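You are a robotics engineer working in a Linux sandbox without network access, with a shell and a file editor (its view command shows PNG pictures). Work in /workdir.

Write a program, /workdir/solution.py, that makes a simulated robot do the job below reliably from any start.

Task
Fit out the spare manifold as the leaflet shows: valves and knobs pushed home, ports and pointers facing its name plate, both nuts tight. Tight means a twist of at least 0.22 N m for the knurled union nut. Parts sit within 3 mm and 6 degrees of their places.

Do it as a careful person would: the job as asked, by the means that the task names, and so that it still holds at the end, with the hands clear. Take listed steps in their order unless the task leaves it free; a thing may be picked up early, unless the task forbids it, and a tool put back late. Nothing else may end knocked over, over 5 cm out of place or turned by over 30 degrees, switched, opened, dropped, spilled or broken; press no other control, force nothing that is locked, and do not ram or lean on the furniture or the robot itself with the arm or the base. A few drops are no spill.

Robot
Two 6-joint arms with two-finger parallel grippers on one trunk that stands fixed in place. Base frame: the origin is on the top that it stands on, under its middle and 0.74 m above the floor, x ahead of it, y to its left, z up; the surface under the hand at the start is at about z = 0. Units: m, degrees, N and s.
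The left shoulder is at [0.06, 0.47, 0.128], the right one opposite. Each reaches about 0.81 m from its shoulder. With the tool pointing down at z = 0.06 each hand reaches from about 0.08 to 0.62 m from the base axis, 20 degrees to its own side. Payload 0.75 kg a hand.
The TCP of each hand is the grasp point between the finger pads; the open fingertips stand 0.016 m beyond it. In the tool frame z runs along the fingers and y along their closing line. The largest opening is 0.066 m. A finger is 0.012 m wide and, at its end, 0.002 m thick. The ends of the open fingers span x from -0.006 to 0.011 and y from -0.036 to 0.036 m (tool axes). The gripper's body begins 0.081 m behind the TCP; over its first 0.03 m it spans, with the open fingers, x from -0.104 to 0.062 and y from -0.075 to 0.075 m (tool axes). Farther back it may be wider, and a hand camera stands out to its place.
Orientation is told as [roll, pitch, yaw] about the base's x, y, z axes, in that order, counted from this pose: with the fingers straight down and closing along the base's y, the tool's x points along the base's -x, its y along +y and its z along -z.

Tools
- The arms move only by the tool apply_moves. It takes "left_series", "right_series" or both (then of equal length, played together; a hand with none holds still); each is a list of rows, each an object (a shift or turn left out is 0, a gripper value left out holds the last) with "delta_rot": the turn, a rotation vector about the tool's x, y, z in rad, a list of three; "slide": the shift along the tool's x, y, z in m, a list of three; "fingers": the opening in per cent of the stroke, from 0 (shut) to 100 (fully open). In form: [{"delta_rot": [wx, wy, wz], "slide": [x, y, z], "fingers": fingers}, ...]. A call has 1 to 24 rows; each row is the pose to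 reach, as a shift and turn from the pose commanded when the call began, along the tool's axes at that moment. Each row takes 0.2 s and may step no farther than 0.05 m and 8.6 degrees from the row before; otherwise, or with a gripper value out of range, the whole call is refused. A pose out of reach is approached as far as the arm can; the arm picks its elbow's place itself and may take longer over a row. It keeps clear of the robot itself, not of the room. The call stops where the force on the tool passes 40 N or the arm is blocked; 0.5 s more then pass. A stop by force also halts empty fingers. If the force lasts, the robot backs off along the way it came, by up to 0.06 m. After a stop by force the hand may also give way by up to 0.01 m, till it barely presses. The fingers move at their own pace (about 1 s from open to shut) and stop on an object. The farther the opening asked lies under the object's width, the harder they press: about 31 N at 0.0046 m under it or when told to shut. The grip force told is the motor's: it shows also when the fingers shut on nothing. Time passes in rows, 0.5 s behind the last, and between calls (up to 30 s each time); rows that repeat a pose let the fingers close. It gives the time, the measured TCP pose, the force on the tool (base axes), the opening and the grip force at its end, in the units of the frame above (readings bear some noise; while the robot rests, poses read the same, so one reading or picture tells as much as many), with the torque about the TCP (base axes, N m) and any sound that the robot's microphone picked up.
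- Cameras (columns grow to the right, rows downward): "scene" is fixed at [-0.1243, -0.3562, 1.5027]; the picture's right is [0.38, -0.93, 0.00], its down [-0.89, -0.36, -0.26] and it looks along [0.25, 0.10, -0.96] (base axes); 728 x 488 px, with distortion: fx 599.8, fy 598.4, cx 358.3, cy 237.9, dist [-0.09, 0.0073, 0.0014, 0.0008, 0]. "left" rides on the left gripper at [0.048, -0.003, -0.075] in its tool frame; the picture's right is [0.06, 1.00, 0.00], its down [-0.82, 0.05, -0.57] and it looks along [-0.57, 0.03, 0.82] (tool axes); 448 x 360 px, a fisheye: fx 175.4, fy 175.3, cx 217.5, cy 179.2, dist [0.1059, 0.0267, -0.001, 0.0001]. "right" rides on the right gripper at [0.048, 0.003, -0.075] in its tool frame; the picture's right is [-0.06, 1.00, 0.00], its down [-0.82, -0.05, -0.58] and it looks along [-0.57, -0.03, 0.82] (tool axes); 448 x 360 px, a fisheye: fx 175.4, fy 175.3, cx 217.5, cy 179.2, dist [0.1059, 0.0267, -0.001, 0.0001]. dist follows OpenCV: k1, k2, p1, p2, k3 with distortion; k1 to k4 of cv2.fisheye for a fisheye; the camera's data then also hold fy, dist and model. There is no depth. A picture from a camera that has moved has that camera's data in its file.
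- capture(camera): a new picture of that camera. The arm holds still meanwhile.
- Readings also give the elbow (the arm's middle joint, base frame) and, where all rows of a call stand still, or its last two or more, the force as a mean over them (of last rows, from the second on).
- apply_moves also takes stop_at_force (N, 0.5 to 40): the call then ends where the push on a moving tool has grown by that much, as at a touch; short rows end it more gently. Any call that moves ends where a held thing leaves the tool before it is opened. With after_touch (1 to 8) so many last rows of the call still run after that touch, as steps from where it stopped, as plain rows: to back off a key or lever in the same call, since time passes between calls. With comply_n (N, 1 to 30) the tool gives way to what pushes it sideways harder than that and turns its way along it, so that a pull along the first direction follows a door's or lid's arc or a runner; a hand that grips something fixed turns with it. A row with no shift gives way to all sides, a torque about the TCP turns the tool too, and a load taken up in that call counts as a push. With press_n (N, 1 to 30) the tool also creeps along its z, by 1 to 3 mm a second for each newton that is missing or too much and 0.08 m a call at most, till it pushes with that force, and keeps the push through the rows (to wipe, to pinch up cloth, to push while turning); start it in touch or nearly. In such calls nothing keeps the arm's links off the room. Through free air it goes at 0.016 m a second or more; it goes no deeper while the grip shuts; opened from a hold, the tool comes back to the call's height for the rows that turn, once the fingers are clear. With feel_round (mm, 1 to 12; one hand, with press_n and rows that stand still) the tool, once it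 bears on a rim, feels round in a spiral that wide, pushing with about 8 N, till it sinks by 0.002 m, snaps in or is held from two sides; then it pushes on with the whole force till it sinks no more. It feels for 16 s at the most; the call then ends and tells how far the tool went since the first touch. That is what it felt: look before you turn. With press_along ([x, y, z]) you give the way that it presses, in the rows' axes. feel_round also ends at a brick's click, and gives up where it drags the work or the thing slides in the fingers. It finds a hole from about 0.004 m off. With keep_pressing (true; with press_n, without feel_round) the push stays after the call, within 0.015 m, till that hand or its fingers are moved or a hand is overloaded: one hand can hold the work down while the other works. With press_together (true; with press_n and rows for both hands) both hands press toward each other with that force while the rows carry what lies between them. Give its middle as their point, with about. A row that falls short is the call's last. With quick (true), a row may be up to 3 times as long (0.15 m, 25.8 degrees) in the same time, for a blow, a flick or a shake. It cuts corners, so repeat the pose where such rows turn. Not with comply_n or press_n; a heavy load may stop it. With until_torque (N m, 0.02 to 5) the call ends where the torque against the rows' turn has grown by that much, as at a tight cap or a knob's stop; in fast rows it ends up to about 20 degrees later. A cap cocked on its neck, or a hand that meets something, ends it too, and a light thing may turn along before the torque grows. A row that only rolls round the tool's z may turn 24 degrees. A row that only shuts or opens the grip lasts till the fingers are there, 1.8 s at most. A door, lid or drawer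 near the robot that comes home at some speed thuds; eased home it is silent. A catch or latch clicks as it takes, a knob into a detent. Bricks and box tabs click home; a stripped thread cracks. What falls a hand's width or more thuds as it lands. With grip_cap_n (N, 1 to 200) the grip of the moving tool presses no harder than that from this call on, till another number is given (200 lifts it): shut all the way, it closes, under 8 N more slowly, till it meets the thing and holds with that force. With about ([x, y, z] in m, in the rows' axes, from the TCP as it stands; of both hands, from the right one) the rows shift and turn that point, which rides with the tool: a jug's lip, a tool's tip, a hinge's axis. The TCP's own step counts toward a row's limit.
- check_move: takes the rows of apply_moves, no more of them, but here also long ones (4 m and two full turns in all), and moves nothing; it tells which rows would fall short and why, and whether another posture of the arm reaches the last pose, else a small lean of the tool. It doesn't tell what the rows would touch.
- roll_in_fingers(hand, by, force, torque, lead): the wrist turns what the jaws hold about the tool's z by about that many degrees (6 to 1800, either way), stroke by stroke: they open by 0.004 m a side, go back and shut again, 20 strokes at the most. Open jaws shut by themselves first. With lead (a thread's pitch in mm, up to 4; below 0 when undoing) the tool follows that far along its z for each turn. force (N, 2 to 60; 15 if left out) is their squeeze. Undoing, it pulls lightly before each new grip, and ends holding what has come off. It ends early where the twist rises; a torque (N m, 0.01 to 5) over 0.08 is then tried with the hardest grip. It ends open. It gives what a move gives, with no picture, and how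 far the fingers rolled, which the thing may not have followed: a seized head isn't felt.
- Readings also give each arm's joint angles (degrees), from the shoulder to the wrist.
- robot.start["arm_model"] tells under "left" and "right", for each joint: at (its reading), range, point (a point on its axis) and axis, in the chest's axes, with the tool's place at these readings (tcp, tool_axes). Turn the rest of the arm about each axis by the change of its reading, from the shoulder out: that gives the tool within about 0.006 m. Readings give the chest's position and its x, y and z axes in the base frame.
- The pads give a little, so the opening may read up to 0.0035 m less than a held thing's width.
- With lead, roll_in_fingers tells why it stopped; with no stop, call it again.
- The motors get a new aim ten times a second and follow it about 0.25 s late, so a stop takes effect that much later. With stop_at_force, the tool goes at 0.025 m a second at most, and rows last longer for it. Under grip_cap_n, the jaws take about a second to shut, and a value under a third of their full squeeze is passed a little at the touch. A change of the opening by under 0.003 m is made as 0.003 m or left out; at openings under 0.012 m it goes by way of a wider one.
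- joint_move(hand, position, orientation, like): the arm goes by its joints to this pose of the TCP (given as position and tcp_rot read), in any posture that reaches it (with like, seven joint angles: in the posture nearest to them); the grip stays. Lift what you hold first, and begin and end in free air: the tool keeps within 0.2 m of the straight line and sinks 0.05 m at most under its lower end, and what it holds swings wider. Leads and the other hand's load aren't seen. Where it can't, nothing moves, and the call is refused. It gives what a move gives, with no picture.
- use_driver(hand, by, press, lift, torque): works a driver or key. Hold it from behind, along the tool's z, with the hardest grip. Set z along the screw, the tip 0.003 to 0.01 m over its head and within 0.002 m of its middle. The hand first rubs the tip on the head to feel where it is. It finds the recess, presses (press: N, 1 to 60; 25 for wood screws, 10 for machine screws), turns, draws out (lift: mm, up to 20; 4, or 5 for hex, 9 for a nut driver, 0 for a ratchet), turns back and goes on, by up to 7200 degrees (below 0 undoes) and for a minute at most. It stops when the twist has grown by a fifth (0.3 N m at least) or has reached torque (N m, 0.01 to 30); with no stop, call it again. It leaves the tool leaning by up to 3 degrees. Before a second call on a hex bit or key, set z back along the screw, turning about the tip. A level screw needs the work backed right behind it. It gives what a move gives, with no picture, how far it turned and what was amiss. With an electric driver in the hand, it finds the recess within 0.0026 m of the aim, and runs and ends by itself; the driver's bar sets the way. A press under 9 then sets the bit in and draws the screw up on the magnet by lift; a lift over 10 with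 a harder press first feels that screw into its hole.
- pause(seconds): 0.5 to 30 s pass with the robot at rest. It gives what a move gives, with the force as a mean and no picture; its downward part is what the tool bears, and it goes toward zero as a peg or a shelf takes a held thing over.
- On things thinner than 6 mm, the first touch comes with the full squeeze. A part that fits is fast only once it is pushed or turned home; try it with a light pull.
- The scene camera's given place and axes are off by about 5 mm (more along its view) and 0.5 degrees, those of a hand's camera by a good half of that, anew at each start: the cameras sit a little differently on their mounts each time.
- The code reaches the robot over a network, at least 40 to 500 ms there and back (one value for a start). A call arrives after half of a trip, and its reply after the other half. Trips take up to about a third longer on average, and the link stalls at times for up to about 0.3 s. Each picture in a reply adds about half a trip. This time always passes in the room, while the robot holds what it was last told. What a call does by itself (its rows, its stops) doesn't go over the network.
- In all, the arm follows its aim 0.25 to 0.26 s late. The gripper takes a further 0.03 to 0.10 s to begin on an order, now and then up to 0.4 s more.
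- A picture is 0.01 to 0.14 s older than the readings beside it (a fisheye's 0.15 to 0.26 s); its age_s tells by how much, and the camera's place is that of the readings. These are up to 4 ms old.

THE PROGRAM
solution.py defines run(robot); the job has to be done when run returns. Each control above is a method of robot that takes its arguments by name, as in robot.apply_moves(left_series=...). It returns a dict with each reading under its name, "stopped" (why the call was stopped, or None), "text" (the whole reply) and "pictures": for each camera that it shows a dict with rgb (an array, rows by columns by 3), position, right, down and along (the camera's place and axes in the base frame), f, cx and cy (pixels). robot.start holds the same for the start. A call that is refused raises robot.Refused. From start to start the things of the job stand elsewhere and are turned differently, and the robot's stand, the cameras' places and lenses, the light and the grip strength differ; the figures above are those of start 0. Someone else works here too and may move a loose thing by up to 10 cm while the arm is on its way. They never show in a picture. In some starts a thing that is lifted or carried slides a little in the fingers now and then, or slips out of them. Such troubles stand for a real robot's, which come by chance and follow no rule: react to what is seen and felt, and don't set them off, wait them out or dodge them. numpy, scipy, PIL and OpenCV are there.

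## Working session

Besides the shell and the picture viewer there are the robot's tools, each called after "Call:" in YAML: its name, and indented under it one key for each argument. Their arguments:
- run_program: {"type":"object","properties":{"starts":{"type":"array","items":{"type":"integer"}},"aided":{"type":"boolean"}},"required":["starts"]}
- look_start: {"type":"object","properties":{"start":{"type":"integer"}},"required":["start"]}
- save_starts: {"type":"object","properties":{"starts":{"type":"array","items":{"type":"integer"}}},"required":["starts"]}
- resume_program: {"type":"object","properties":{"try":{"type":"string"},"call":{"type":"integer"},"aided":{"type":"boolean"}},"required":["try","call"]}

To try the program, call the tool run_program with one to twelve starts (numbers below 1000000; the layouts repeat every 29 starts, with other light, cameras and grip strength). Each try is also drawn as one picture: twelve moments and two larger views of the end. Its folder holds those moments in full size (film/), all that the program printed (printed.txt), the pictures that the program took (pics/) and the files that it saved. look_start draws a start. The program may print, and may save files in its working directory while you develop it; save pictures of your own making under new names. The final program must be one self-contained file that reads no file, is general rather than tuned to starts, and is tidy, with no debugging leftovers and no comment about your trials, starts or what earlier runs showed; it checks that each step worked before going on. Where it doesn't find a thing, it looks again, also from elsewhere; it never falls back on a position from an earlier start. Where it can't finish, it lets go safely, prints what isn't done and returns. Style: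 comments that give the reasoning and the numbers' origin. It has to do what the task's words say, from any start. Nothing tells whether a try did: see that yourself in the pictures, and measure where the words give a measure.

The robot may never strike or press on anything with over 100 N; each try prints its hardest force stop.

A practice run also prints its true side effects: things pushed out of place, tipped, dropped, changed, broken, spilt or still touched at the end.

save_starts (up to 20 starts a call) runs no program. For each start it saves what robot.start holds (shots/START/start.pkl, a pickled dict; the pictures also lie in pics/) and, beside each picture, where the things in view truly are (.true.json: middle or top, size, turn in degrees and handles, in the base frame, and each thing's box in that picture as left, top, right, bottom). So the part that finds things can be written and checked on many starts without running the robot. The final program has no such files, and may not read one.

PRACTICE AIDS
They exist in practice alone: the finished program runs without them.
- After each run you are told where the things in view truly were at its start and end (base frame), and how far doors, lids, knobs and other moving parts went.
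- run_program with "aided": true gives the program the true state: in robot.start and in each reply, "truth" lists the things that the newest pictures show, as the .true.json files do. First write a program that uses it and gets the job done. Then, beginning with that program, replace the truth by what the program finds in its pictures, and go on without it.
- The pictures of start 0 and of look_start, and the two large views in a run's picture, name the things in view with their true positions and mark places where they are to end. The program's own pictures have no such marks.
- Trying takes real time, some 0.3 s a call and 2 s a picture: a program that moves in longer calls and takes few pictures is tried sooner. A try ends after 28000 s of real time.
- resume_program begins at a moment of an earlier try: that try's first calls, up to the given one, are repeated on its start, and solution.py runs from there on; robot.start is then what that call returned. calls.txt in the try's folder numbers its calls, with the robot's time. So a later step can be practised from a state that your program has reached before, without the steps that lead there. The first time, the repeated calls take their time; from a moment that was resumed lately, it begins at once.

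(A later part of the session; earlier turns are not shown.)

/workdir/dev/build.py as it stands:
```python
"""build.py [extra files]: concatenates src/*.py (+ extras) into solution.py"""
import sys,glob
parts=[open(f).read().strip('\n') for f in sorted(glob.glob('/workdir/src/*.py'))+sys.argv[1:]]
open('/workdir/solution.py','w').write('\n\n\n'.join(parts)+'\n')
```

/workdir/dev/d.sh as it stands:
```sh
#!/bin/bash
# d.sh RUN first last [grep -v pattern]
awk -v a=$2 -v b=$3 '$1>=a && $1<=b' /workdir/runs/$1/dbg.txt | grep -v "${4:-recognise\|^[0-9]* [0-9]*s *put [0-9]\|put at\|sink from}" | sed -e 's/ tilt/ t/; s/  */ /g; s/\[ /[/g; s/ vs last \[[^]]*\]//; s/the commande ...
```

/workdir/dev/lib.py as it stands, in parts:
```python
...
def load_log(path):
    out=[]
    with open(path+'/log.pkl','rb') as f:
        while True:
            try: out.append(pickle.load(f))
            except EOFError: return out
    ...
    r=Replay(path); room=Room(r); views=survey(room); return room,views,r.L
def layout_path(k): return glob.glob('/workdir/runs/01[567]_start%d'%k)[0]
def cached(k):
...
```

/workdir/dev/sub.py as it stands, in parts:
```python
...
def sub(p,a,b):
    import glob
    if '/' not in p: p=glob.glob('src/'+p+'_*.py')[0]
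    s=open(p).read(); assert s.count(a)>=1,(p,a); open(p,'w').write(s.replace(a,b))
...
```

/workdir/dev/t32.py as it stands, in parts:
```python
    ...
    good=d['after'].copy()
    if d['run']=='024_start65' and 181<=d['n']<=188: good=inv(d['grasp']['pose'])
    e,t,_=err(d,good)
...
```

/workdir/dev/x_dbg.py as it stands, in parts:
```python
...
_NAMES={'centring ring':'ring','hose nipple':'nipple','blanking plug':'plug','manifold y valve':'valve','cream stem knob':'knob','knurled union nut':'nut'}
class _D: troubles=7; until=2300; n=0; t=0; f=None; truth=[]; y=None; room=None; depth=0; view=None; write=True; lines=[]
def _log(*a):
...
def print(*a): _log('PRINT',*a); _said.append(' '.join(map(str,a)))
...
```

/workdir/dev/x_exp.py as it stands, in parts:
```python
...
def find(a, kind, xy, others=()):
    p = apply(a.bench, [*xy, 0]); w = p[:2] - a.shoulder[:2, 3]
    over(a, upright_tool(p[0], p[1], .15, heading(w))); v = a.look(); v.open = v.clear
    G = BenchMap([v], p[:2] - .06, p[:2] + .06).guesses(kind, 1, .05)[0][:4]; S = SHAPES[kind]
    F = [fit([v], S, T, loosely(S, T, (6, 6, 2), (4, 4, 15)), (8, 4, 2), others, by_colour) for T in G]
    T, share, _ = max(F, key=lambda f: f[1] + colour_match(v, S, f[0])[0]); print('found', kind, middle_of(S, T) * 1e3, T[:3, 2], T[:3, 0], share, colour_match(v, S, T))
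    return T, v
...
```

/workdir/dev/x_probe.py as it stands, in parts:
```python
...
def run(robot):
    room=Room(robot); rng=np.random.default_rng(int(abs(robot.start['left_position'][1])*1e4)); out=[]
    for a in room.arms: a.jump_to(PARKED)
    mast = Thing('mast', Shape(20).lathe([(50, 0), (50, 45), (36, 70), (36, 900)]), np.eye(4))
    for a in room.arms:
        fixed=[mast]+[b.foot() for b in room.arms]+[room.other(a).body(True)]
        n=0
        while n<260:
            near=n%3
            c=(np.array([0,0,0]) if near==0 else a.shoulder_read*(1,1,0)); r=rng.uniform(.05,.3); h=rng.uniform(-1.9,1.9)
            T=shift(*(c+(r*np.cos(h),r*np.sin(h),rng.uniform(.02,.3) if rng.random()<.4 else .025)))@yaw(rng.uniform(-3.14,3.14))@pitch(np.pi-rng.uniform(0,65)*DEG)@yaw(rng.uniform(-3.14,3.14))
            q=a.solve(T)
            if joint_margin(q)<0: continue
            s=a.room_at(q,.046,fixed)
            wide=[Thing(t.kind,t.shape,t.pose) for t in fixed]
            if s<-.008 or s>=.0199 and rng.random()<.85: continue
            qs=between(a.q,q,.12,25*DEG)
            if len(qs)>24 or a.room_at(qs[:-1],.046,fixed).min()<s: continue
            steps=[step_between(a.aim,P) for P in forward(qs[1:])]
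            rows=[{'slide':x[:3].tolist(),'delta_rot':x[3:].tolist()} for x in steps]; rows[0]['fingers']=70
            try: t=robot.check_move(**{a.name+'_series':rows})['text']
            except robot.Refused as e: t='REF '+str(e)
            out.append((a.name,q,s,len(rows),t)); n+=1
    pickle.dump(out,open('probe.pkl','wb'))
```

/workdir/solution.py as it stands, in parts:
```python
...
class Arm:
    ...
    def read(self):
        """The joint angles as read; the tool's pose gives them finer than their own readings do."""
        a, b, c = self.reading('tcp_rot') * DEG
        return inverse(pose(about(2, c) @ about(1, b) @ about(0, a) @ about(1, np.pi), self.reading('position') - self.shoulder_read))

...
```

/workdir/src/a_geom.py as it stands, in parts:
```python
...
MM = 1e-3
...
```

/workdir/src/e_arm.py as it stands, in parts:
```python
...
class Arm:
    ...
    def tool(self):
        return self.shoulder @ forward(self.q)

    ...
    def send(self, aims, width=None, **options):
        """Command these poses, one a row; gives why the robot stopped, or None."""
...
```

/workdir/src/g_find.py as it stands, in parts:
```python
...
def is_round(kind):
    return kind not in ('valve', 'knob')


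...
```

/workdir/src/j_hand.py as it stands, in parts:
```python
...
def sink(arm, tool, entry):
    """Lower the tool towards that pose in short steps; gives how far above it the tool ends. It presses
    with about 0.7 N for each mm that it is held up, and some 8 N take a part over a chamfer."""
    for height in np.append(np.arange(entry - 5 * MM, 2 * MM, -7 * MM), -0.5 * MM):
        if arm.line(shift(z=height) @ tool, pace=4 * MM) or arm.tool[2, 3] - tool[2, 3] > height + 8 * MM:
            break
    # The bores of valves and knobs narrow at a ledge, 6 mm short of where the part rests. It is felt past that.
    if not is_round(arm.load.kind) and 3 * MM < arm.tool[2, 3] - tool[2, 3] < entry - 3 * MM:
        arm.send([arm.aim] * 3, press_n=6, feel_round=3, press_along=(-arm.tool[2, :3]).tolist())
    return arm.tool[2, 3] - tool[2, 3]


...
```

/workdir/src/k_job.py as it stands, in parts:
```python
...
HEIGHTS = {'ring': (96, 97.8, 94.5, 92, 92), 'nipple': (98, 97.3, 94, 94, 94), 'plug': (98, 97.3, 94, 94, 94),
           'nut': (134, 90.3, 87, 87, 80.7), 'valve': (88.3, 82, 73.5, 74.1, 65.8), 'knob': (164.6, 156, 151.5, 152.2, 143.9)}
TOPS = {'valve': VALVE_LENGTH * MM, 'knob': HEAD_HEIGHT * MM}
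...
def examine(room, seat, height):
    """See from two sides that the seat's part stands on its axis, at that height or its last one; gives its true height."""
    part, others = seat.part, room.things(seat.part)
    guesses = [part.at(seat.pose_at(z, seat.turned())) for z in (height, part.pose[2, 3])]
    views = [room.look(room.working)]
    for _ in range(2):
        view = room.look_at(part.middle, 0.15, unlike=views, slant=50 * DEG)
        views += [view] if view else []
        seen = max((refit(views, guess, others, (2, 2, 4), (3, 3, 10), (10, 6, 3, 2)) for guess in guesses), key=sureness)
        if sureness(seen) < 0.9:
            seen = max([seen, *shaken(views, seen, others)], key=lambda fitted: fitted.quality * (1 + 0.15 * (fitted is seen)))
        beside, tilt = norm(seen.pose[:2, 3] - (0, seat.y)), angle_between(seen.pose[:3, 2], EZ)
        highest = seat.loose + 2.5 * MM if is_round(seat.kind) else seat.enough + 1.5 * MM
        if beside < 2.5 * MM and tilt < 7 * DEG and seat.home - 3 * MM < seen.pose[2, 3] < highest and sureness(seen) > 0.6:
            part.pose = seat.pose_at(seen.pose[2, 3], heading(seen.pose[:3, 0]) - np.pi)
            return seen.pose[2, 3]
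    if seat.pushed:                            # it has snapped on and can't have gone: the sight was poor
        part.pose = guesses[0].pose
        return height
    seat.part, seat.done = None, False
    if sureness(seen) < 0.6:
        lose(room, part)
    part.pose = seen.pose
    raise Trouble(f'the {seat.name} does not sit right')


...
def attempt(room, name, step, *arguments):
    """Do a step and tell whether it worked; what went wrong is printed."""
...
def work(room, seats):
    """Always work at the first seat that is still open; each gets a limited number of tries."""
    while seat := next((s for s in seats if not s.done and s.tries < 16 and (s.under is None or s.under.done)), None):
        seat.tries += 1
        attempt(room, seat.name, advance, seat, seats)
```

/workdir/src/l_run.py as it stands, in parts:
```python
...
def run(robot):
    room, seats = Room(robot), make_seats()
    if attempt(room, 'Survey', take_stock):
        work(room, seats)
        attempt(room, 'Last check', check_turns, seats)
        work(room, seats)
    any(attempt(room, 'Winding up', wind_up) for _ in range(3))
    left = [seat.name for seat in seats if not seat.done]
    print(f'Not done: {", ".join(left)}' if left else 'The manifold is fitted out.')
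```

```bash
cd /workdir/dev; python - <<'EOF'
from lib import *
import re
for run in ('024_start59','024_start65'):
    L=load_log('/workdir/runs/'+run)
    for i,(n,k,r) in enumerate(L):
        if 'feel_round' in k:
            t=r['text']; j=t.find('left_position'); print(run,i,'dt %.1f'%(r['t']-L[i-1][2]['t']),re.sub(r'\s+',' ',t[:t.find('t: ')] if 't: ' in t[:600] else t[:400])[:420])
EOF
cd ..; W=200 dev/d.sh 024_start59 375 440 "anchor" | grep -v "above\|closed in" | head -30
```

```text
024_start59 387 dt 8.6 
024_start59 476 dt 2.8 
024_start59 564 dt 2.0 
024_start59 692 dt 5.8 
024_start65 484 dt 4.2 
024_start65 532 dt 2.9 
024_start65 593 dt 2.3 
024_start65 704 dt 2.4 
024_start65 749 dt 15.5 
024_start65 806 dt 14.2 
375 held w24.3 vs plan [1.7 0.2 -3. 0.1 2.4 -1. ] valve[-158.2 161.2 67.6] t91 hd164 s1.68(e0.85) err[-1.2 0.2 1.6] tt90 ty163
375 put 24
379 held w24.0 vs plan [1.7 0.2 -3. 0.1 2.4 -1. ] valve[7.1 114. 137.5] t1 hd75 s1.53(e0.80) axerr[0.8 0. 0.5] tt0 dh-1
382 held w28.5 vs plan [2.1 0. -4.2 0.1 3.2 -0.9] valve[3.8 114.5 131.2] t1 hd75 s1.51(e0.78) axerr[0.5 -0.4 0.2] tt1 dh-1
384 sink from [1. -1.9 19.3] q [-84.2 20.9 120.7 99.1 67.9 -140.3]
387 STOPPED stopped in row 3 (left hand): it sank and bears again, or is held from two sides; 
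387 press 6 [-1.8 96.6 99.5] F [1.4 -1.1 0.8] w27.8
387 sunk [1. -0. 5.2] F [1.4 -1.1 0.8] w27.8
394 examine valve 1 z81.6 xy [0.2 0.1] valve[4.5 117.2 119.2] t4 hd76 s1.42(e0.76) axerr[0.4 0.3 -0.8] tt5 dh-0 2
394 == fasten valve 1 turned -104.1 False
409 examine valve 1 z81.8 xy [0.2 -0.2] valve[-24. 95.6 117.7] t8 hd180 s1.43(e0.75) axerr[-0.2 -0.5 -0.3] tt9 dh-0 3
409 PRINT valve 1: the valve 1 does not sit right
409 == bring valve 1
412 recognise valve[-23.8 95.3 117.3] t8 hd180 s1.35(e0.74) axerr[-0. -0.7 -0.7] tt9 dh-0
412 take left valve[-23.8 95.3 117.3] t8 hd180 s1.39(e0.75) axerr[-0. -0.7 -0.7] tt9 dh-0 band [0. 0. 14.] lean 0 cost 0.0 toolz [0.1 0. -1. ]
415 last look valve[-23.3 96. 117.8] t9 hd180 s1.63(e0.84) axerr[0.5 -0.1 -0.2] tt9 dh-0
420 held w28.5 vs plan [0.9 -0. -2.4 0.8 0.8 0.6] valve[-23.5 95.8 167.9] t7 hd179 s1.47(e0.74) axerr[0.4 -0.1 0.9] tt8 dh0
420 put 24
422 held w28.5 vs plan [0.9 -0. -2.4 0.8 0.8 0.6] valve[-16.5 95.3 141.8] t1 hd180 s1.45(e0.73) axerr[0.5 0.3 0.8] tt1 dh-0
426 held w28.5 vs plan [0.9 -0. -2.4 0.8 0.8 0.6] valve[-19.5 95.8 132. ] t0 hd180 s1.49(e0.75) axerr[0.5 -0.2 1. ] tt1 dh-0
427 sink from [0.6 0.7 17.9] q [-60.2 22.4 81.9 1.3 75.8 -46.1]
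430 sunk [-0.2 -0.1 1.4] F [1.2 -1.8 6.4] w28.5
436 examine valve 1 z74.3 xy [0.1 -0.1] valve[-19.1 96. 113.1] t1 hd180 s1.52(e0.79) axerr[-0.1 -0. 0.1] tt1 dh-0 2
436 == fasten valve 1 turned -0.1 False
```

```bash
cd /workdir/dev; python - <<'EOF'
from sub import *
sub('j','''    if not is_round(arm.load.kind) and 3 * MM < arm.tool[2, 3] - tool[2, 3] < entry - 3 * MM:
        arm.send([arm.aim] * 3, press_n=6, feel_round=3, press_along=(-arm.tool[2, :3]).tolist())
''','''    for spiral in (3, 4):
        if not is_round(arm.load.kind) and 3 * MM < arm.tool[2, 3] - tool[2, 3] < entry - 3 * MM:
            arm.send([arm.aim] * 3, press_n=6, feel_round=spiral, press_along=(-arm.tool[2, :3]).tolist())
''')
sub('k',"'valve': (88.3, 82, 73.5","'valve': (88.3, 78.5, 73.5")
sub('l','''        attempt(room, 'Last check', check_turns, seats)
        work(room, seats)
''','''        for _ in range(2):
            attempt(room, 'Last check', check_turns, seats)
            if all(seat.done for seat in seats):
                break
            work(room, seats)
''')
EOF
cat sub.py; grep -h "examine valve" ../runs/02[234]_*/dbg.txt | sed -e 's/.* z\([0-9.]*\) xy.*/\1/' | awk '{printf "%d\n",$1+0.5}' | sort -n | uniq -c | tr '\n' ' '; echo;  grep -h "examine knob" ../runs/02[234]_*/dbg.txt | sed -e 's/.* z\([0-9.]*\) xy.*/\1/' | awk '{printf "%d\n",$1+0.5}' | sort -n | uniq -c | tr '\n' ' '
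```

```text
import os; os.chdir('/workdir')
def sub(p,a,b):
    import glob
    if '/' not in p: p=glob.glob('src/'+p+'_*.py')[0]
    s=open(p).read(); assert s.count(a)>=1,(p,a); open(p,'w').write(s.replace(a,b))
def between(p,a,z,b):
    """replace from a up to (not including) z"""
    import glob
    if '/' not in p: p=glob.glob('src/'+p+'_*.py')[0]
    s=open(p).read(); i=s.index(a); j=s.index(z,i+1) if z else len(s); open(p,'w').write(s[:i]+b+s[j:])
      2 65     128 66      17 67      10 73      79 74      37 75       2 76       1 81      15 82 
      5 143     112 144      29 145       3 146       1 147       2 148       2 149       2 150       7 151      45 152      44 153      11 154       2 155       1 156       1 158       3 159       4 160 
```

```bash
cd /workdir; python - <<'EOF'
s=open('src/a_geom.py').read()
head='''"""Fit out the spare manifold as its leaflet shows: centring rings on both ports, the hose nipple on the left one and the
blanking plug on the right, a union nut screwed tight over each; then four Y valves on the spigots and a knob in each valve,
all pushed home with their ports and pointers towards the name plate.

The arms' readings are off by degrees, while the parts fit to a millimetre. So everything is measured in the hand cameras'
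pictures, by fitting the edges of simple shapes to them; the manifold itself serves to calibrate the arms. A part is seen
before it is taken, in the fingers, and again on its seat, and each next step follows from what was last seen.
"""

'''
if not s.startswith('"""'): open('src/a_geom.py','w').write(head+s)
EOF
python dev/build.py dev/x_dbg.py; sed -i 's/troubles=7; until=2300/troubles=14; until=2800/' solution.py; python -c "import ast;ast.parse(open('solution.py').read())"
```

```text
(no output)
```

Call:
run_program:
  starts: [39,40,41,42,43,45,46]
  aided: true

```text
start 39: the program ran to its end; ended at 1590 s after 908 calls; force stops 0; side effects: none; picture: runs/025_start39/film.png
truly, at the start (base frame, m): centring ring middle [0.108, 0.197, 0.006], turned -89.0 degrees; hose nipple middle [0.385, -0.002, 0.02], turned 96.0 degrees; centring ring middle [0.374, -0.06, 0.006], turned 146.0 degrees; blanking plug middle [0.429, 0.06, 0.02], turned 113.0 degrees; manifold y valve middle [0.152, -0.341, 0.015], turned 147.0 degrees; cream stem knob middle [0.101, 0.244, 0.012], turned -74.0 degrees; manifold y valve middle [0.466, -0.213, 0.015], turned 102.0 degrees; cream stem knob middle [0.357, 0.077, 0.012], turned 12.0 degrees; manifold y valve middle [0.45, -0.316, 0.021], turned -99.0 degrees; cream stem knob middle [0.257, 0.309, 0.018], turned 49.0 degrees; manifold y valve middle [0.356, -0.256, 0.019], turned 84.0 degrees; cream stem knob middle [0.406, 0.423, 0.012], turned -54.0 degrees; knurled union nut middle [0.437, 0.138, 0.013], turned -131.0 degrees; knurled union nut middle [0.235, 0.211, 0.018], turned 85.0 degrees; fittings board middle [0.343, 0.268, 0.015], turned -96.0 degrees; black thumb nut middle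 [0.285, 0.506, 0.124], turned -90.0 degrees
truly, at the end (base frame, m): hose nipple middle [0.279, 0.143, 0.114], turned -61.0 degrees; blanking plug middle [0.28, -0.182, 0.114], turned 97.0 degrees; manifold y valve middle [0.261, -0.115, 0.105], turned -92.0 degrees; cream stem knob middle [0.274, -0.052, 0.143], turned -90.0 degrees; manifold y valve middle [0.261, -0.052, 0.105], turned -89.0 degrees; cream stem knob middle [0.274, -0.116, 0.143], turned -91.0 degrees; manifold y valve middle [0.261, 0.076, 0.105], turned -90.0 degrees; cream stem knob middle [0.274, 0.076, 0.143], turned -91.0 degrees; manifold y valve middle [0.261, 0.012, 0.105], turned -91.0 degrees; cream stem knob middle [0.273, 0.012, 0.143], turned -90.0 degrees; knurled union nut middle [0.28, -0.182, 0.092], turned -83.0 degrees; knurled union nut middle [0.28, 0.142, 0.092], turned -140.0 degrees; black thumb nut middle [0.285, 0.506, 0.124], turned -90.0 degrees; red clamp bar middle [0.285, 0.55, 0.109], turned -90.0 degrees; black thumb nut middle [0.285, 0.594, 0.124], turned -90.0 degrees; clear trap hood middle [0.285, 0.55, 0.068], turned -90.0 degrees
3 troubles; The manifold is fitted out.; t 1590 cpu 93 s, 301 MB

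start 40: the program ran to its end; ended at 1718 s after 973 calls; force stops 0; side effects: none; picture: runs/025_start40/film.png
truly, at the start (base frame, m): centring ring middle [0.519, 0.268, 0.006], turned -136.0 degrees; hose nipple middle [0.412, 0.101, 0.02], turned -23.0 degrees; centring ring middle [0.386, 0.049, 0.006], turned -30.0 degrees; blanking plug middle [0.171, 0.325, 0.02], turned -1.0 degrees; manifold y valve middle [0.174, -0.347, 0.019], turned -166.0 degrees; cream stem knob middle [0.466, 0.006, 0.012], turned -18.0 degrees; manifold y valve middle [0.175, -0.134, 0.015], turned 113.0 degrees; cream stem knob middle [0.386, -0.065, 0.012], turned 64.0 degrees; manifold y valve middle [0.426, -0.219, 0.015], turned -106.0 degrees; cream stem knob middle [0.468, 0.083, 0.012], turned 162.0 degrees; manifold y valve middle [0.211, -0.222, 0.017], turned -129.0 degrees; cream stem knob middle [0.199, -0.026, 0.013], turned -87.0 degrees; knurled union nut middle [0.439, 0.174, 0.013], turned -9.0 degrees; knurled union nut middle [0.428, 0.409, 0.013], turned -125.0 degrees; black thumb nut middle [0.285, 0.506, 0.124], turned -90.0 degrees; fittings board middle [0.335, 0.27, 0.015], turned -90.0 degrees
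truly, at the end (base frame, m): hose nipple middle [0.281, 0.142, 0.114], turned 97.0 degrees; blanking plug middle [0.281, -0.181, 0.114], turned -121.0 degrees; manifold y valve middle [0.261, -0.052, 0.105], turned -91.0 degrees; cream stem knob middle [0.274, 0.012, 0.143], turned -90.0 degrees; manifold y valve middle [0.261, -0.116, 0.105], turned -89.0 degrees; cream stem knob middle [0.274, 0.076, 0.143], turned -92.0 degrees; manifold y valve middle [0.261, 0.012, 0.105], turned -90.0 degrees; cream stem knob middle [0.274, -0.116, 0.143], turned -90.0 degrees; manifold y valve middle [0.261, 0.076, 0.105], turned -90.0 degrees; cream stem knob middle [0.274, -0.052, 0.143], turned -90.0 degrees; knurled union nut middle [0.28, -0.182, 0.092], turned 157.0 degrees; knurled union nut middle [0.28, 0.142, 0.092], turned -124.0 degrees; black thumb nut middle [0.285, 0.506, 0.124], turned -90.0 degrees; red clamp bar middle [0.285, 0.55, 0.109], turned -90.0 degrees; black thumb nut middle [0.285, 0.594, 0.124], turned -90.0 degrees; clear trap hood middle [0.285, 0.55, 0.068], turned -90.0 degrees
4 troubles; The manifold is fitted out.; t 1718 cpu 149 s, 317 MB

start 41: the program ran to its end; ended at 1525 s after 858 calls; force stops 0; side effects: none; picture: runs/025_start41/film.png
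truly, at the start (base frame, m): centring ring middle [0.227, -0.041, 0.007], turned 99.0 degrees; hose nipple middle [0.127, 0.099, 0.02], turned -21.0 degrees; centring ring middle [0.416, -0.016, 0.006], turned 11.0 degrees; blanking plug middle [0.171, -0.234, 0.02], turned 59.0 degrees; manifold y valve middle [0.406, -0.107, 0.015], turned 142.0 degrees; cream stem knob middle [0.483, 0.287, 0.012], turned -11.0 degrees; manifold y valve middle [0.402, -0.256, 0.015], turned -67.0 degrees; cream stem knob middle [0.131, -0.001, 0.012], turned 7.0 degrees; manifold y valve middle [0.425, -0.571, 0.015], turned -6.0 degrees; cream stem knob middle [0.337, 0.253, 0.012], turned -114.0 degrees; manifold y valve middle [0.319, -0.399, 0.021], turned 66.0 degrees; cream stem knob middle [0.457, 0.059, 0.013], turned 168.0 degrees; knurled union nut middle [0.136, 0.272, 0.013], turned -23.0 degrees; knurled union nut middle [0.158, -0.081, 0.013], turned 176.0 degrees; fittings board middle [0.335, 0.17, 0.015], turned -90.0 degrees; new cartridge middle [0.275, 0.3, 0.028], turned -90.0 degrees
truly, at the end (base frame, m): hose nipple middle [0.28, 0.042, 0.114], turned -28.0 degrees; blanking plug middle [0.28, -0.282, 0.114], turned 117.0 degrees; manifold y valve middle [0.261, -0.088, 0.105], turned -90.0 degrees; cream stem knob middle [0.273, -0.025, 0.143], turned -90.0 degrees; manifold y valve middle [0.261, -0.216, 0.105], turned -89.0 degrees; cream stem knob middle [0.273, -0.088, 0.143], turned -90.0 degrees; manifold y valve middle [0.261, -0.152, 0.105], turned -89.0 degrees; cream stem knob middle [0.273, -0.215, 0.143], turned -91.0 degrees; manifold y valve middle [0.261, -0.024, 0.105], turned -92.0 degrees; cream stem knob middle [0.274, -0.152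, 0.143], turned -91.0 degrees; knurled union nut middle [0.28, 0.042, 0.092], turned 84.0 degrees; knurled union nut middle [0.28, -0.282, 0.092], turned 74.0 degrees; black thumb nut middle [0.285, 0.494, 0.124], turned -90.0 degrees; black thumb nut middle [0.285, 0.406, 0.124], turned -90.0 degrees; red clamp bar middle [0.285, 0.45, 0.109], turned -90.0 degrees; clear trap hood middle [0.285, 0.45, 0.068], turned -90.0 degrees
4 troubles; The manifold is fitted out.; t 1525 cpu 124 s, 303 MB

start 42: the program ran to its end; ended at 1580 s after 819 calls; force stops 0; side effects: none; picture: runs/025_start42/film.png
truly, at the start (base frame, m): centring ring middle [0.158, 0.078, 0.006], turned 174.0 degrees; hose nipple middle [0.425, 0.408, 0.02], turned -39.0 degrees; centring ring middle [0.108, 0.073, 0.006], turned -133.0 degrees; blanking plug middle [0.286, 0.337, 0.023], turned 25.0 degrees; manifold y valve middle [0.453, -0.198, 0.015], turned 160.0 degrees; cream stem knob middle [0.37, 0.393, 0.012], turned 37.0 degrees; manifold y valve middle [0.267, -0.469, 0.016], turned -126.0 degrees; cream stem knob middle [0.383, -0.083, 0.012], turned 88.0 degrees; manifold y valve middle [0.141, -0.037, 0.015], turned 82.0 degrees; cream stem knob middle [0.398, 0.004, 0.012], turned -64.0 degrees; manifold y valve middle [0.156, -0.172, 0.015], turned -85.0 degrees; cream stem knob middle [0.098, 0.172, 0.013], turned -17.0 degrees; knurled union nut middle [0.434, 0.088, 0.013], turned 41.0 degrees; knurled union nut middle [0.434, 0.156, 0.013], turned -175.0 degrees; fittings board middle [0.331, 0.263, 0.015], turned -87.0 degrees; new cartridge middle [0.275, 0.4, 0.028], turned -90.0 degrees
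truly, at the end (base frame, m): hose nipple middle [0.28, 0.141, 0.114], turned -152.0 degrees; blanking plug middle [0.28, -0.182, 0.114], turned -154.0 degrees; manifold y valve middle [0.261, -0.116, 0.105], turned -90.0 degrees; cream stem knob middle [0.274, 0.076, 0.143], turned -90.0 degrees; manifold y valve middle [0.261, -0.052, 0.105], turned -90.0 degrees; cream stem knob middle [0.274, 0.012, 0.143], turned -91.0 degrees; manifold y valve middle [0.261, 0.012, 0.105], turned -90.0 degrees; cream stem knob middle [0.274, -0.052, 0.143], turned -90.0 degrees; manifold y valve middle [0.261, 0.076, 0.105], turned -90.0 degrees; cream stem knob middle [0.274, -0.115, 0.143], turned -90.0 degrees; knurled union nut middle [0.28, -0.182, 0.092], turned 74.0 degrees; knurled union nut middle [0.28, 0.142, 0.092], turned -174.0 degrees; black thumb nut middle [0.285, 0.506, 0.124], turned -90.0 degrees; red clamp bar middle [0.285, 0.55, 0.109], turned -90.0 degrees; black thumb nut middle [0.285, 0.594, 0.124], turned -90.0 degrees; clear trap hood middle [0.285, 0.55, 0.068], turned -90.0 degrees
1 troubles; The manifold is fitted out.; t 1580 cpu 83 s, 311 MB

start 43: the program ran to its end; ended at 1265 s after 773 calls; force stops 0; side effects: none; picture: runs/025_start43/film.png
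truly, at the start (base frame, m): centring ring middle [0.122, -0.013, 0.006], turned 89.0 degrees; hose nipple middle [0.401, 0.359, 0.02], turned -14.0 degrees; centring ring middle [0.426, -0.042, 0.006], turned -134.0 degrees; blanking plug middle [0.453, 0.116, 0.02], turned -44.0 degrees; manifold y valve middle [0.392, -0.11, 0.015], turned 92.0 degrees; cream stem knob middle [0.374, 0.17, 0.012], turned 151.0 degrees; manifold y valve middle [0.403, -0.449, 0.016], turned -80.0 degrees; cream stem knob middle [0.33, 0.042, 0.018], turned -89.0 degrees; manifold y valve middle [0.054, -0.189, 0.015], turned -55.0 degrees; cream stem knob middle [0.119, 0.1, 0.012], turned -147.0 degrees; manifold y valve middle [0.418, -0.221, 0.016], turned 28.0 degrees; cream stem knob middle [0.417, 0.052, 0.012], turned 106.0 degrees; knurled union nut middle [0.089, 0.241, 0.013], turned 179.0 degrees; knurled union nut middle [0.153, -0.094, 0.013], turned 30.0 degrees; fittings board middle [0.335, 0.27, 0.015], turned -90.0 degrees; valve board middle [0.335, -0.335, 0.011], turned -90.0 degrees
truly, at the end (base frame, m): hose nipple middle [0.28, 0.143, 0.114], turned -13.0 degrees; blanking plug middle [0.281, -0.182, 0.114], turned -165.0 degrees; manifold y valve middle [0.261, 0.077, 0.105], turned -91.0 degrees; cream stem knob middle [0.273, 0.076, 0.143], turned -90.0 degrees; manifold y valve middle [0.261, -0.052, 0.105], turned -90.0 degrees; cream stem knob middle [0.274, -0.116, 0.143], turned -91.0 degrees; manifold y valve middle [0.261, 0.012, 0.105], turned -90.0 degrees; cream stem knob middle [0.274, 0.012, 0.143], turned -90.0 degrees; manifold y valve middle [0.261, -0.116, 0.105], turned -90.0 degrees; cream stem knob middle [0.274, -0.052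, 0.143], turned -89.0 degrees; knurled union nut middle [0.28, 0.142, 0.092], turned -90.0 degrees; knurled union nut middle [0.28, -0.182, 0.092], turned -27.0 degrees; black thumb nut middle [0.285, 0.506, 0.124], turned -90.0 degrees; red clamp bar middle [0.285, 0.55, 0.109], turned -90.0 degrees; black thumb nut middle [0.285, 0.594, 0.124], turned -90.0 degrees; clear trap hood middle [0.285, 0.55, 0.068], turned -90.0 degrees
0 troubles; The manifold is fitted out.; t 1265 cpu 77 s, 297 MB

start 45: the program ran to its end; ended at 1512 s after 857 calls; force stops 0; side effects: none; picture: runs/025_start45/film.png
truly, at the start (base frame, m): centring ring middle [0.48, 0.04, 0.006], turned -114.0 degrees; hose nipple middle [0.476, 0.368, 0.02], turned -130.0 degrees; centring ring middle [0.393, 0.362, 0.006], turned 85.0 degrees; blanking plug middle [0.158, 0.197, 0.02], turned -105.0 degrees; manifold y valve middle [0.087, -0.286, 0.015], turned 161.0 degrees; cream stem knob middle [0.183, 0.033, 0.012], turned 105.0 degrees; manifold y valve middle [0.417, -0.144, 0.015], turned -4.0 degrees; cream stem knob middle [0.489, 0.143, 0.012], turned -48.0 degrees; manifold y valve middle [0.312, -0.473, 0.015], turned 105.0 degrees; cream stem knob middle [0.598, 0.253, 0.012], turned 24.0 degrees; manifold y valve middle [0.199, -0.125, 0.015], turned -65.0 degrees; cream stem knob middle [0.44, -0.047, 0.013], turned 119.0 degrees; knurled union nut middle [0.403, 0.151, 0.013], turned 132.0 degrees; knurled union nut middle [0.362, -0.011, 0.013], turned 146.0 degrees; fittings board middle [0.335, 0.27, 0.015], turned -90.0 degrees; new cartridge middle [0.275, 0.4, 0.028], turned -90.0 degrees
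truly, at the end (base frame, m): hose nipple middle [0.279, 0.142, 0.114], turned -87.0 degrees; blanking plug middle [0.28, -0.182, 0.114], turned 139.0 degrees; manifold y valve middle [0.261, -0.117, 0.105], turned -88.0 degrees; cream stem knob middle [0.274, -0.052, 0.143], turned -91.0 degrees; manifold y valve middle [0.261, 0.012, 0.105], turned -88.0 degrees; cream stem knob middle [0.274, 0.076, 0.143], turned -90.0 degrees; manifold y valve middle [0.261, -0.053, 0.105], turned -86.0 degrees; cream stem knob middle [0.274, -0.116, 0.143], turned -89.0 degrees; manifold y valve middle [0.261, 0.076, 0.105], turned -89.0 degrees; cream stem knob middle [0.274, 0.012, 0.143], turned -90.0 degrees; knurled union nut middle [0.28, 0.142, 0.092], turned 26.0 degrees; knurled union nut middle [0.28, -0.182, 0.092], turned 138.0 degrees; black thumb nut middle [0.285, 0.506, 0.124], turned -90.0 degrees; red clamp bar middle [0.285, 0.55, 0.109], turned -90.0 degrees; black thumb nut middle [0.285, 0.594, 0.124], turned -90.0 degrees; clear trap hood middle [0.285, 0.55, 0.068], turned -90.0 degrees
0 troubles; The manifold is fitted out.; t 1512 cpu 89 s, 279 MB

start 46: the program ran to its end; ended at 1409 s after 757 calls; force stops 0; side effects: none; picture: runs/025_start46/film.png
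truly, at the start (base frame, m): centring ring middle [0.446, -0.075, 0.006], turned -15.0 degrees; hose nipple middle [0.161, 0.076, 0.02], turned 40.0 degrees; centring ring middle [0.184, -0.095, 0.006], turned 122.0 degrees; blanking plug middle [0.155, 0.177, 0.02], turned -49.0 degrees; manifold y valve middle [0.359, -0.124, 0.016], turned -8.0 degrees; cream stem knob middle [0.361, 0.059, 0.013], turned -2.0 degrees; manifold y valve middle [0.422, -0.211, 0.015], turned 118.0 degrees; cream stem knob middle [0.406, 0.098, 0.012], turned 172.0 degrees; manifold y valve middle [0.276, -0.291, 0.016], turned 104.0 degrees; cream stem knob middle [0.373, 0.332, 0.012], turned 80.0 degrees; manifold y valve middle [0.426, -0.342, 0.02], turned -14.0 degrees; cream stem knob middle [0.482, 0.066, 0.012], turned -105.0 degrees; knurled union nut middle [0.117, -0.064, 0.013], turned -66.0 degrees; knurled union nut middle [0.148, 0.296, 0.013], turned 149.0 degrees; fittings board middle [0.335, 0.22, 0.015], turned -90.0 degrees; new cartridge middle [0.275, 0.35, 0.028], turned -90.0 degrees
truly, at the end (base frame, m): hose nipple middle [0.28, 0.093, 0.114], turned 36.0 degrees; blanking plug middle [0.28, -0.232, 0.114], turned -81.0 degrees; manifold y valve middle [0.261, -0.102, 0.105], turned -91.0 degrees; cream stem knob middle [0.274, -0.166, 0.143], turned -90.0 degrees; manifold y valve middle [0.261, -0.038, 0.105], turned -91.0 degrees; cream stem knob middle [0.274, -0.102, 0.143], turned -90.0 degrees; manifold y valve middle [0.261, -0.166, 0.105], turned -89.0 degrees; cream stem knob middle [0.274, 0.026, 0.143], turned -90.0 degrees; manifold y valve middle [0.261, 0.026, 0.105], turned -90.0 degrees; cream stem knob middle [0.274, -0.038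, 0.143], turned -90.0 degrees; knurled union nut middle [0.28, -0.232, 0.092], turned -109.0 degrees; knurled union nut middle [0.28, 0.092, 0.092], turned 61.0 degrees; black thumb nut middle [0.285, 0.456, 0.124], turned -90.0 degrees; black thumb nut middle [0.285, 0.544, 0.124], turned -90.0 degrees; red clamp bar middle [0.285, 0.5, 0.109], turned -90.0 degrees; clear trap hood middle [0.285, 0.5, 0.068], turned -90.0 degrees
0 troubles; The manifold is fitted out.; t 1409 cpu 95 s, 318 MB
```

```bash
cd /workdir; for r in runs/025_*; do echo $r; grep -E "PRINT|STOPPED|LOSE|put aside|search again" $r/dbg.txt | grep -v "sank and\|torque grew" | cut -c1-170; done
```

```text
runs/025_start39
65 123s PRINT left centring ring: the fingers met something
174 321s   STOPPED stopped in row 5 (left hand): the held thing left the tool; the commanded pose is now the measured one
174 321s PRINT left union nut: a nut slipped out of the fingers
694 1269s PRINT knob 2: the knob 2 did not go home
908 1590s PRINT The manifold is fitted out.
runs/025_start40
72 153s == search again
160 299s  LOSE ring[-110.1  343.7    6.2] tilt0 hd-0 s1.50(e0.78) err[-110.1  181.7  -85.8] tt0 ty-17
166 307s PRINT right centring ring: a ring was not where it had been seen
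166 307s == search again
517 1004s PRINT valve 1: the valve 1 did not go home
531 1027s PRINT valve 1: the valve 1 did not go home
927 1646s PRINT knob 4: the knob 4 did not go home
973 1718s PRINT The manifold is fitted out.
runs/025_start41
68 127s PRINT left centring ring: the fingers met something
343 663s  LOSE valve[126.9  12.9  14.5] tilt91 hd142 s1.30(e0.73) err[ 15.9 -26.1  -0.5] tt90 ty133
349 672s PRINT valve 1: a valve was not where it had been seen
359 688s PRINT valve 1: the valve sits in the fingers so that it cannot be set down there
359 688s == put aside
375 719s PRINT valve 1: the valve sits in the fingers so that it cannot be set down there
375 719s == put aside
858 1525s PRINT The manifold is fitted out.
runs/025_start42
714 1389s PRINT knob 3: the knob 3 did not go home
819 1580s PRINT The manifold is fitted out.
runs/025_start43
773 1265s PRINT The manifold is fitted out.
runs/025_start45
857 1512s PRINT The manifold is fitted out.
runs/025_start46
757 1409s PRINT The manifold is fitted out.
```

```bash
cd /workdir; W=210 dev/d.sh 025_start39 50 100 "anchor\|recognise" | head -24; echo ......; W=210 dev/d.sh 025_start39 160 215 "anchor" | head -30; echo ......; W=210 dev/d.sh 025_start41 55 80 "anchor" | head -14
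```

```text
55 search done; missing [] cpu 17
55 valve[-128. -321.6 14.5] t90 hd147 s1.38(e0.77) err[-0. -0.6 -0.5] tt90 ty147
55 valve[76.2 -236.1 18.3] t96 hd146 s1.16(e0.71) err[0.2 -0.1 -0.7] tt97 ty84
55 valve[186.5 -192.7 15.1] t90 hd102 s1.29(e0.79) err[0.5 0.3 0.1] tt90 ty102
55 valve[171.1 -296.2 20.3] t90 hd-100 s1.22(e0.74) err[1.1 -0.2 -0.7] tt90 ty-99
55 nut[156.8 158.6 11.4] t0 hd0 s1.59(e0.81) err[-0.2 0.6 -1.6] tt0 ty-131
55 nut[-45.1 230.3 18.6] t15 hd0 s1.35(e0.75) err[-0.1 -0.7 0.6] tt16 ty85
55 knob[124.9 444.4 11.2] t90 hd-54 s1.25(e0.51) err[-1.1 1.4 -0.8] tt90 ty-54
55 knob[-179. 263.5 11.7] t90 hd-74 s1.40(e0.58) err[0. -0.5 -0.3] tt90 ty-74
55 knob[76.1 97. 9.7] t90 hd14 s1.31(e0.52) err[-0.9 -0. -2.3] tt90 ty12
55 knob[-23.9 328.5 17.4] t91 hd53 s1.27(e0.49) err[-0.9 -0.5 -0.6] tt90 ty49
55 ring[-171.5 216. 6.9] t0 hd-0 s1.14(e0.73) err[0.5 -1. 0.9] tt0 ty-89
55 plug[148.4 80. 18.8] t0 hd-0 s1.41(e0.76) err[-0.6 0. -1.2] tt0 ty113
55 ring[93.5 -40.5 6.3] t1 hd-4 s1.04(e0.74) err[-0.5 -0.5 0.3] tt0 ty146
55 nipple[103.8 17.9 21.2] t2 hd0 s1.33(e0.62) err[-1.2 -0.1 1.2] tt0 ty96
57 take right knob[76.8 97.3 12. ] t90 hd14 s1.31(e0.52) err[-0.2 0.3 0. ] tt90 ty12 band [0. 0. 7.] lean 75 cost 1.3 toolz [0. 0.3 -1. ]
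59 last look knob[76.5 97.4 12.2] t90 hd13 s1.45(e0.57) err[-0.5 0.4 0.2] tt90 ty12
65 PRINT left centring ring: the fingers met something
65 == bring left centring ring
68 take left ring[-172.3 217.2 5.8] t1 hd0 s1.14(e0.73) err[-0.3 0.2 -0.2] tt0 ty-89 band [0. 0. 0.] lean 0 cost 0.4 toolz [0. -0. -1.]
72 last look ring[-172.2 217. 6.5] t1 hd0 s1.63(e0.81) err[-0.2 -0. 0.5] tt0 ty-89
74 closed in [0.3 -0.2 -0.1 0.1 0.3 0.2] q [-80.9 0.2 134.1 0.5 44.9 -20.9]
77 held w24.3 vs plan [-0.4 0.4 -2.2 1.1 0.4 -0.2] ring[-171.9 217.6 57.9] t1 hd0 s1.25(e0.67) err[0.1 0.6 1.9] tt1 ty-89
77 put 24
......
161 recognise nut[-44.2 236.7 11. ] t23 hd-0 s0.65(e0.74) err[0.8 5.7 -7. ] tt16 ty85
166 recognise nut[-45.9 231. 17.6] t14 hd0 s1.01(e0.70) err[-0.9 -0. -0.4] tt16 ty85
166 take left nut[-45.9 231. 17.6] t14 hd0 s1.35(e0.75) err[-0.9 -0. -0.4] tt16 ty85 band [0. 0. 15.] lean 15 cost 0.1 toolz [-0.1 -0. -1. ]
169 last look nut[-45.2 231.4 18.2] t14 hd-1 s1.62(e0.77) err[-0.2 0.4 0.2] tt16 ty85
172 closed in [0.8 -0.2 0.5 0.1 0.1 0. ] q [-55.2 5.5 124.9 -3.5 51.4 52.4]
174 STOPPED stopped in row 5 (left hand): the held thing left the tool; 
174 PRINT left union nut: a nut slipped out of the fingers
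183 recognise nut[-45.8 229.1 16.8] t9 hd-0 s1.23(e0.72) err[-0.8 0.1 -0.2] tt15 ty85
183 search done; missing [] cpu 49
183 == bring left union nut
186 recognise nut[-48.8 230.4 13.2] t13 hd1 s1.37(e0.70) err[-3.8 1.4 -3.8] tt15 ty85
186 take left nut[-48.8 230.4 13.2] t13 hd1 s1.23(e0.72) err[-3.8 1.4 -3.8] tt15 ty85 band [0. 0. 15.] lean 15 cost 0.2 toolz [0.1 0.1 -1. ]
188 last look nut[-48.2 230.1 13.9] t15 hd2 s1.52(e0.77) err[-3.2 1.1 -3.1] tt15 ty85
190 closed in [-1.3 -0.4 0.3 0.1 -0.1 -0. ] q [-62. 5.3 126.7 8.5 50.5 141.7]
193 held w38.8 vs plan [0.5 0.4 -3.3 0.4 -2.2 0.1] nut[-49.9 232.1 65.1] t17 hd3 s1.14(e0.62) err[-2.9 2.1 -2.9] tt8 ty86
193 put 24
196 held w38.8 vs plan [0.5 0.4 -3.3 0.4 -2.2 0.1] nut[-1.6 161.1 161.3] t0 hd150 s1.39(e0.73) err[2.4 -1.9 -3.7] tt10 ty-126
198 held w38.8 vs plan [0.5 0.4 -3.3 0.4 -2.2 0.1] nut[-0.6 162.3 150.9] t0 hd150 s1.31(e0.69) err[2.4 -2.7 -4.1] tt11 ty-126
199 sink from [-0.3 -1.1 50.7] q [-57.2 20.2 78.1 1. 99. 2.8]
206 sunk [0.7 -1. 0.4] F [3.1 -3.9 5.2] w38.8
212 examine left union nut z85.8 xy [0.9 -1.2] nut[0.7 161.4 98.3] t2 hd-180 s1.38(e0.64) err[0.7 -0.6 0.3] tt0 ty-127 2
212 == fasten left union nut turned 0.0 False
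214 above left q [-56.4 7.1 93.8 -0.1 78.9 -71.3]
......
56 search done; missing [] cpu 14
56 valve[126.9 12.9 14.5] t91 hd142 s1.30(e0.73) err[0.9 -0.1 -0.5] tt90 ty142
56 valve[121.4 -136. 12.8] t90 hd-67 s1.42(e0.80) err[-0.6 -0. -2.2] tt90 ty-67
56 valve[143. -452.2 12. ] t90 hd-6 s1.25(e0.71) err[-2. -1.2 -3. ] tt90 ty-6
56 valve[37.8 -279.7 18.3] t89 hd66 s1.11(e0.68) err[-1.2 -0.7 -2.7] tt90 ty66
56 nut[-143.7 393.9 13.1] t0 hd-0 s1.50(e0.81) err[0.3 1.9 0.1] tt0 ty-23
56 nut[-121.8 39.8 14. ] t0 hd-0 s1.41(e0.79) err[0.2 0.8 1. ] tt0 ty176
56 knob[177.7 179.1 13.2] t92 hd165 s1.07(e0.47) err[0.7 0.1 0.2] tt90 ty168
56 knob[56.7 374. 12.2] t90 hd-116 s1.24(e0.52) err[-0.3 1. 0.2] tt90 ty-114
56 knob[-148.8 119.1 12.1] t91 hd7 s1.18(e0.47) err[0.2 0.1 0.1] tt90 ty7
56 knob[204.2 407. 12.2] t90 hd-11 s1.20(e0.49) err[1.2 0. 0.2] tt90 ty-11
56 plug[-108.8 -113.8 19.4] t0 hd0 s1.42(e0.76) err[0.2 0.2 -0.6] tt0 ty59
56 ring[136.8 103.6 6.7] t0 hd-0 s1.41(e0.78) err[0.8 -0.4 0.7] tt0 ty11
56 ring[-52.6 78.6 5.2] t0 hd-0 s1.22(e0.70) err[0.4 -0.4 -1.8] tt8 ty99
```

```bash
cd /workdir; W=210 dev/d.sh 025_start40 40 215 "anchor\|sink from\|put [0-9]" | cut -c1-170| head -64
```

```text
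72 search done; missing ['nipple'] cpu 38
72 valve[146.9 -198.6 15.1] t90 hd-106 s1.33(e0.80) err[0.9 0.4 0.1] tt90 ty-106
72 valve[-104.5 -114.5 14.3] t90 hd113 s1.47(e0.82) err[0.5 -0.5 -0.7] tt90 ty113
72 valve[-106.5 -326.5 17.4] t96 hd-104 s1.19(e0.71) err[-0.5 0.5 -1.6] tt97 ty-166
72 valve[-68.9 -201.8 15.8] t94 hd-70 s1.15(e0.66) err[0.1 0.2 -1.2] tt95 ty-129
72 nut[149.2 429.4 13.6] t1 hd0 s1.29(e0.76) err[1.2 0.4 0.6] tt0 ty-125
72 nut[159.8 193.9 13.1] t1 hd-0 s1.20(e0.78) err[0.8 -0.1 0.1] tt0 ty-9
72 knob[-81.2 -5.5 11.1] t90 hd-87 s1.19(e0.49) err[-0.2 0.5 -1.9] tt90 ty-87
72 knob[107.3 -44. 13.2] t90 hd65 s1.13(e0.49) err[1.3 1. 1.2] tt90 ty64
72 knob[189.3 102. 11.8] t91 hd162 s1.23(e0.54) err[1.3 -1. -0.2] tt90 ty162
72 knob[186. 26.8 12.3] t90 hd-19 s1.06(e0.47) err[0. 0.8 0.3] tt90 ty-18
72 plug[-108.7 345.6 19.8] t0 hd-0 s1.33(e0.74) err[0.3 0.6 -0.2] tt0 ty-1
72 ring[107.1 69.2 6.1] t1 hd-0 s1.22(e0.75) err[1.1 0.2 0.1] tt0 ty-30
72 ring[-110.1 343.7 6.2] t0 hd-0 s1.50(e0.78) err[-216.1 274.7 0.2] tt0 ty-30
72 == search again
115 recognise nipple[132.5 121.3 20.7] t1 hd-0 s1.28(e0.60) err[0.5 0.3 0.7] tt0 ty-23
115 search done; missing [] cpu 40
118 recognise knob[-81.5 -6.4 12.7] t91 hd-88 s1.56(e0.58) err[-0.5 -0.4 -0.3] tt90 ty-87
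118 take right knob[-81.5 -6.4 12.7] t91 hd-88 s1.19(e0.49) err[-0.5 -0.4 -0.3] tt90 ty-87 band [0. 0. 7.] lean 90 cost 1.5 toolz [0. -0.3 -0.9]
121 last look knob[-81.8 -5.9 12.3] t90 hd-88 s1.74(e0.64) err[-0.8 0.1 -0.7] tt90 ty-87
123 closed in [0.4 0.5 0.1 0.1 0.2 -0. ] q [77. 43.8 63.9 -5.5 91.8 -104.6]
126 held w27.3 vs plan [-1. 0. -0.2 1.5 0.1 0.5] knob[-82.1 -5.8 62.3] t90 hd-88 s2.02(e0.71) err[-1.1 0.2 -0.7] tt90 ty-87
126 STAGE
129 held w27.3 vs plan [-1. 0. -0.2 1.5 0.1 0.5] knob[-139.1 -13.7 25.5] t90 hd89 s1.89(e0.66) err[0.9 -0.7 -2.5] tt90 ty90
131 sunk [0.5 0.2 0.2] F [1.6 2.6 4.7] w27.3
133 == bring left centring ring
136 recognise ring[106.6 68.3 6.5] t1 hd-0 s1.71(e0.85) err[0.6 -0.7 0.5] tt0 ty-30
136 take left ring[106.6 68.3 6.5] t1 hd-0 s1.22(e0.75) err[0.6 -0.7 0.5] tt0 ty-30 band [0. 0. 0.] lean 0 cost 0.2 toolz [0. 0. -1.]
139 last look ring[107.2 68.6 6.1] t1 hd-0 s1.70(e0.85) err[1.2 -0.4 0.1] tt0 ty-30
141 closed in [-0.1 -0.7 -1. 0.2 0.2 -0. ] q [-52.9 42.4 64.8 0.6 72.4 82.1]
144 held w24.5 vs plan [0.1 0.1 -2.3 -0.3 -0.2 0.3] ring[108. 68.5 57.4] t1 hd-0 s1.34(e0.72) err[1. 0.5 1.4] tt0 ty-30
147 held w24.5 vs plan [0.1 0.1 -2.3 -0.3 -0.2 0.3] ring[-2.1 162.7 108.8] t0 hd15 s1.23(e0.63) err[-0.1 -0.3 0.8] tt1 ty-14
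149 held w24.5 vs plan [0.1 0.1 -2.3 -0.3 -0.2 0.3] ring[-0.5 162.3 100.9] t0 hd15 s1.24(e0.63) err[0.5 0.3 0.9] tt0 ty-15
151 sunk [-0.1 0.3 0.9] F [0.2 1. 8.6] w24.5
156 examine left centring ring z91.7 xy [0.2 -0.5] ring[0.2 161.6 91.7] t2 hd-180 s1.44(e0.74) err[0.2 -0.4 -0.3] tt0 ty-17 2
156 == bring right centring ring
158 recognise ring[-110.1 343.7 6. ] t0 hd-0 s0.00(e0.00) err[-110.1 181.7 -86. ] tt0 ty-17
160 recognise ring[-110.1 343.7 6. ] t0 hd-0 s0.00(e0.00) err[-110.1 181.7 -86. ] tt0 ty-17
160 LOSE ring[-110.1 343.7 6.2] t0 hd-0 s1.50(e0.78) err[-110.1 181.7 -85.8] tt0 ty-17
166 recognise ring[-92.9 343.1 6.2] t0 hd-0 s0.01(e0.12) err[-92.9 181.1 -85.8] tt0 ty-17
166 search done; missing ['ring'] cpu 54
166 PRINT right centring ring: a ring was not where it had been seen
166 == search again
207 recognise ring[240. 288. 7.5] t2 hd0 s1.23(e0.75) err[1. -0. 1.5] tt0 ty-136
207 search done; missing [] cpu 55
207 == bring right centring ring
210 recognise ring[240.3 287.9 7. ] t2 hd0 s1.61(e0.83) err[1.3 -0.1 1. ] tt0 ty-136
210 take left ring[240.3 287.9 7. ] t2 hd0 s1.23(e0.75) err[1.3 -0.1 1. ] tt0 ty-136 band [0. 0. 0.] lean 0 cost 0.2 toolz [0. -0. -1.]
213 last look ring[239.7 288.3 8.2] t1 hd0 s1.75(e0.85) err[0.7 0.3 2.2] tt0 ty-136
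215 closed in [-0.4 -0. -0.4 -0.1 -0.1 0.1] q [-23.5 34.9 78.2 -0.2 65.9 -143.2]
```

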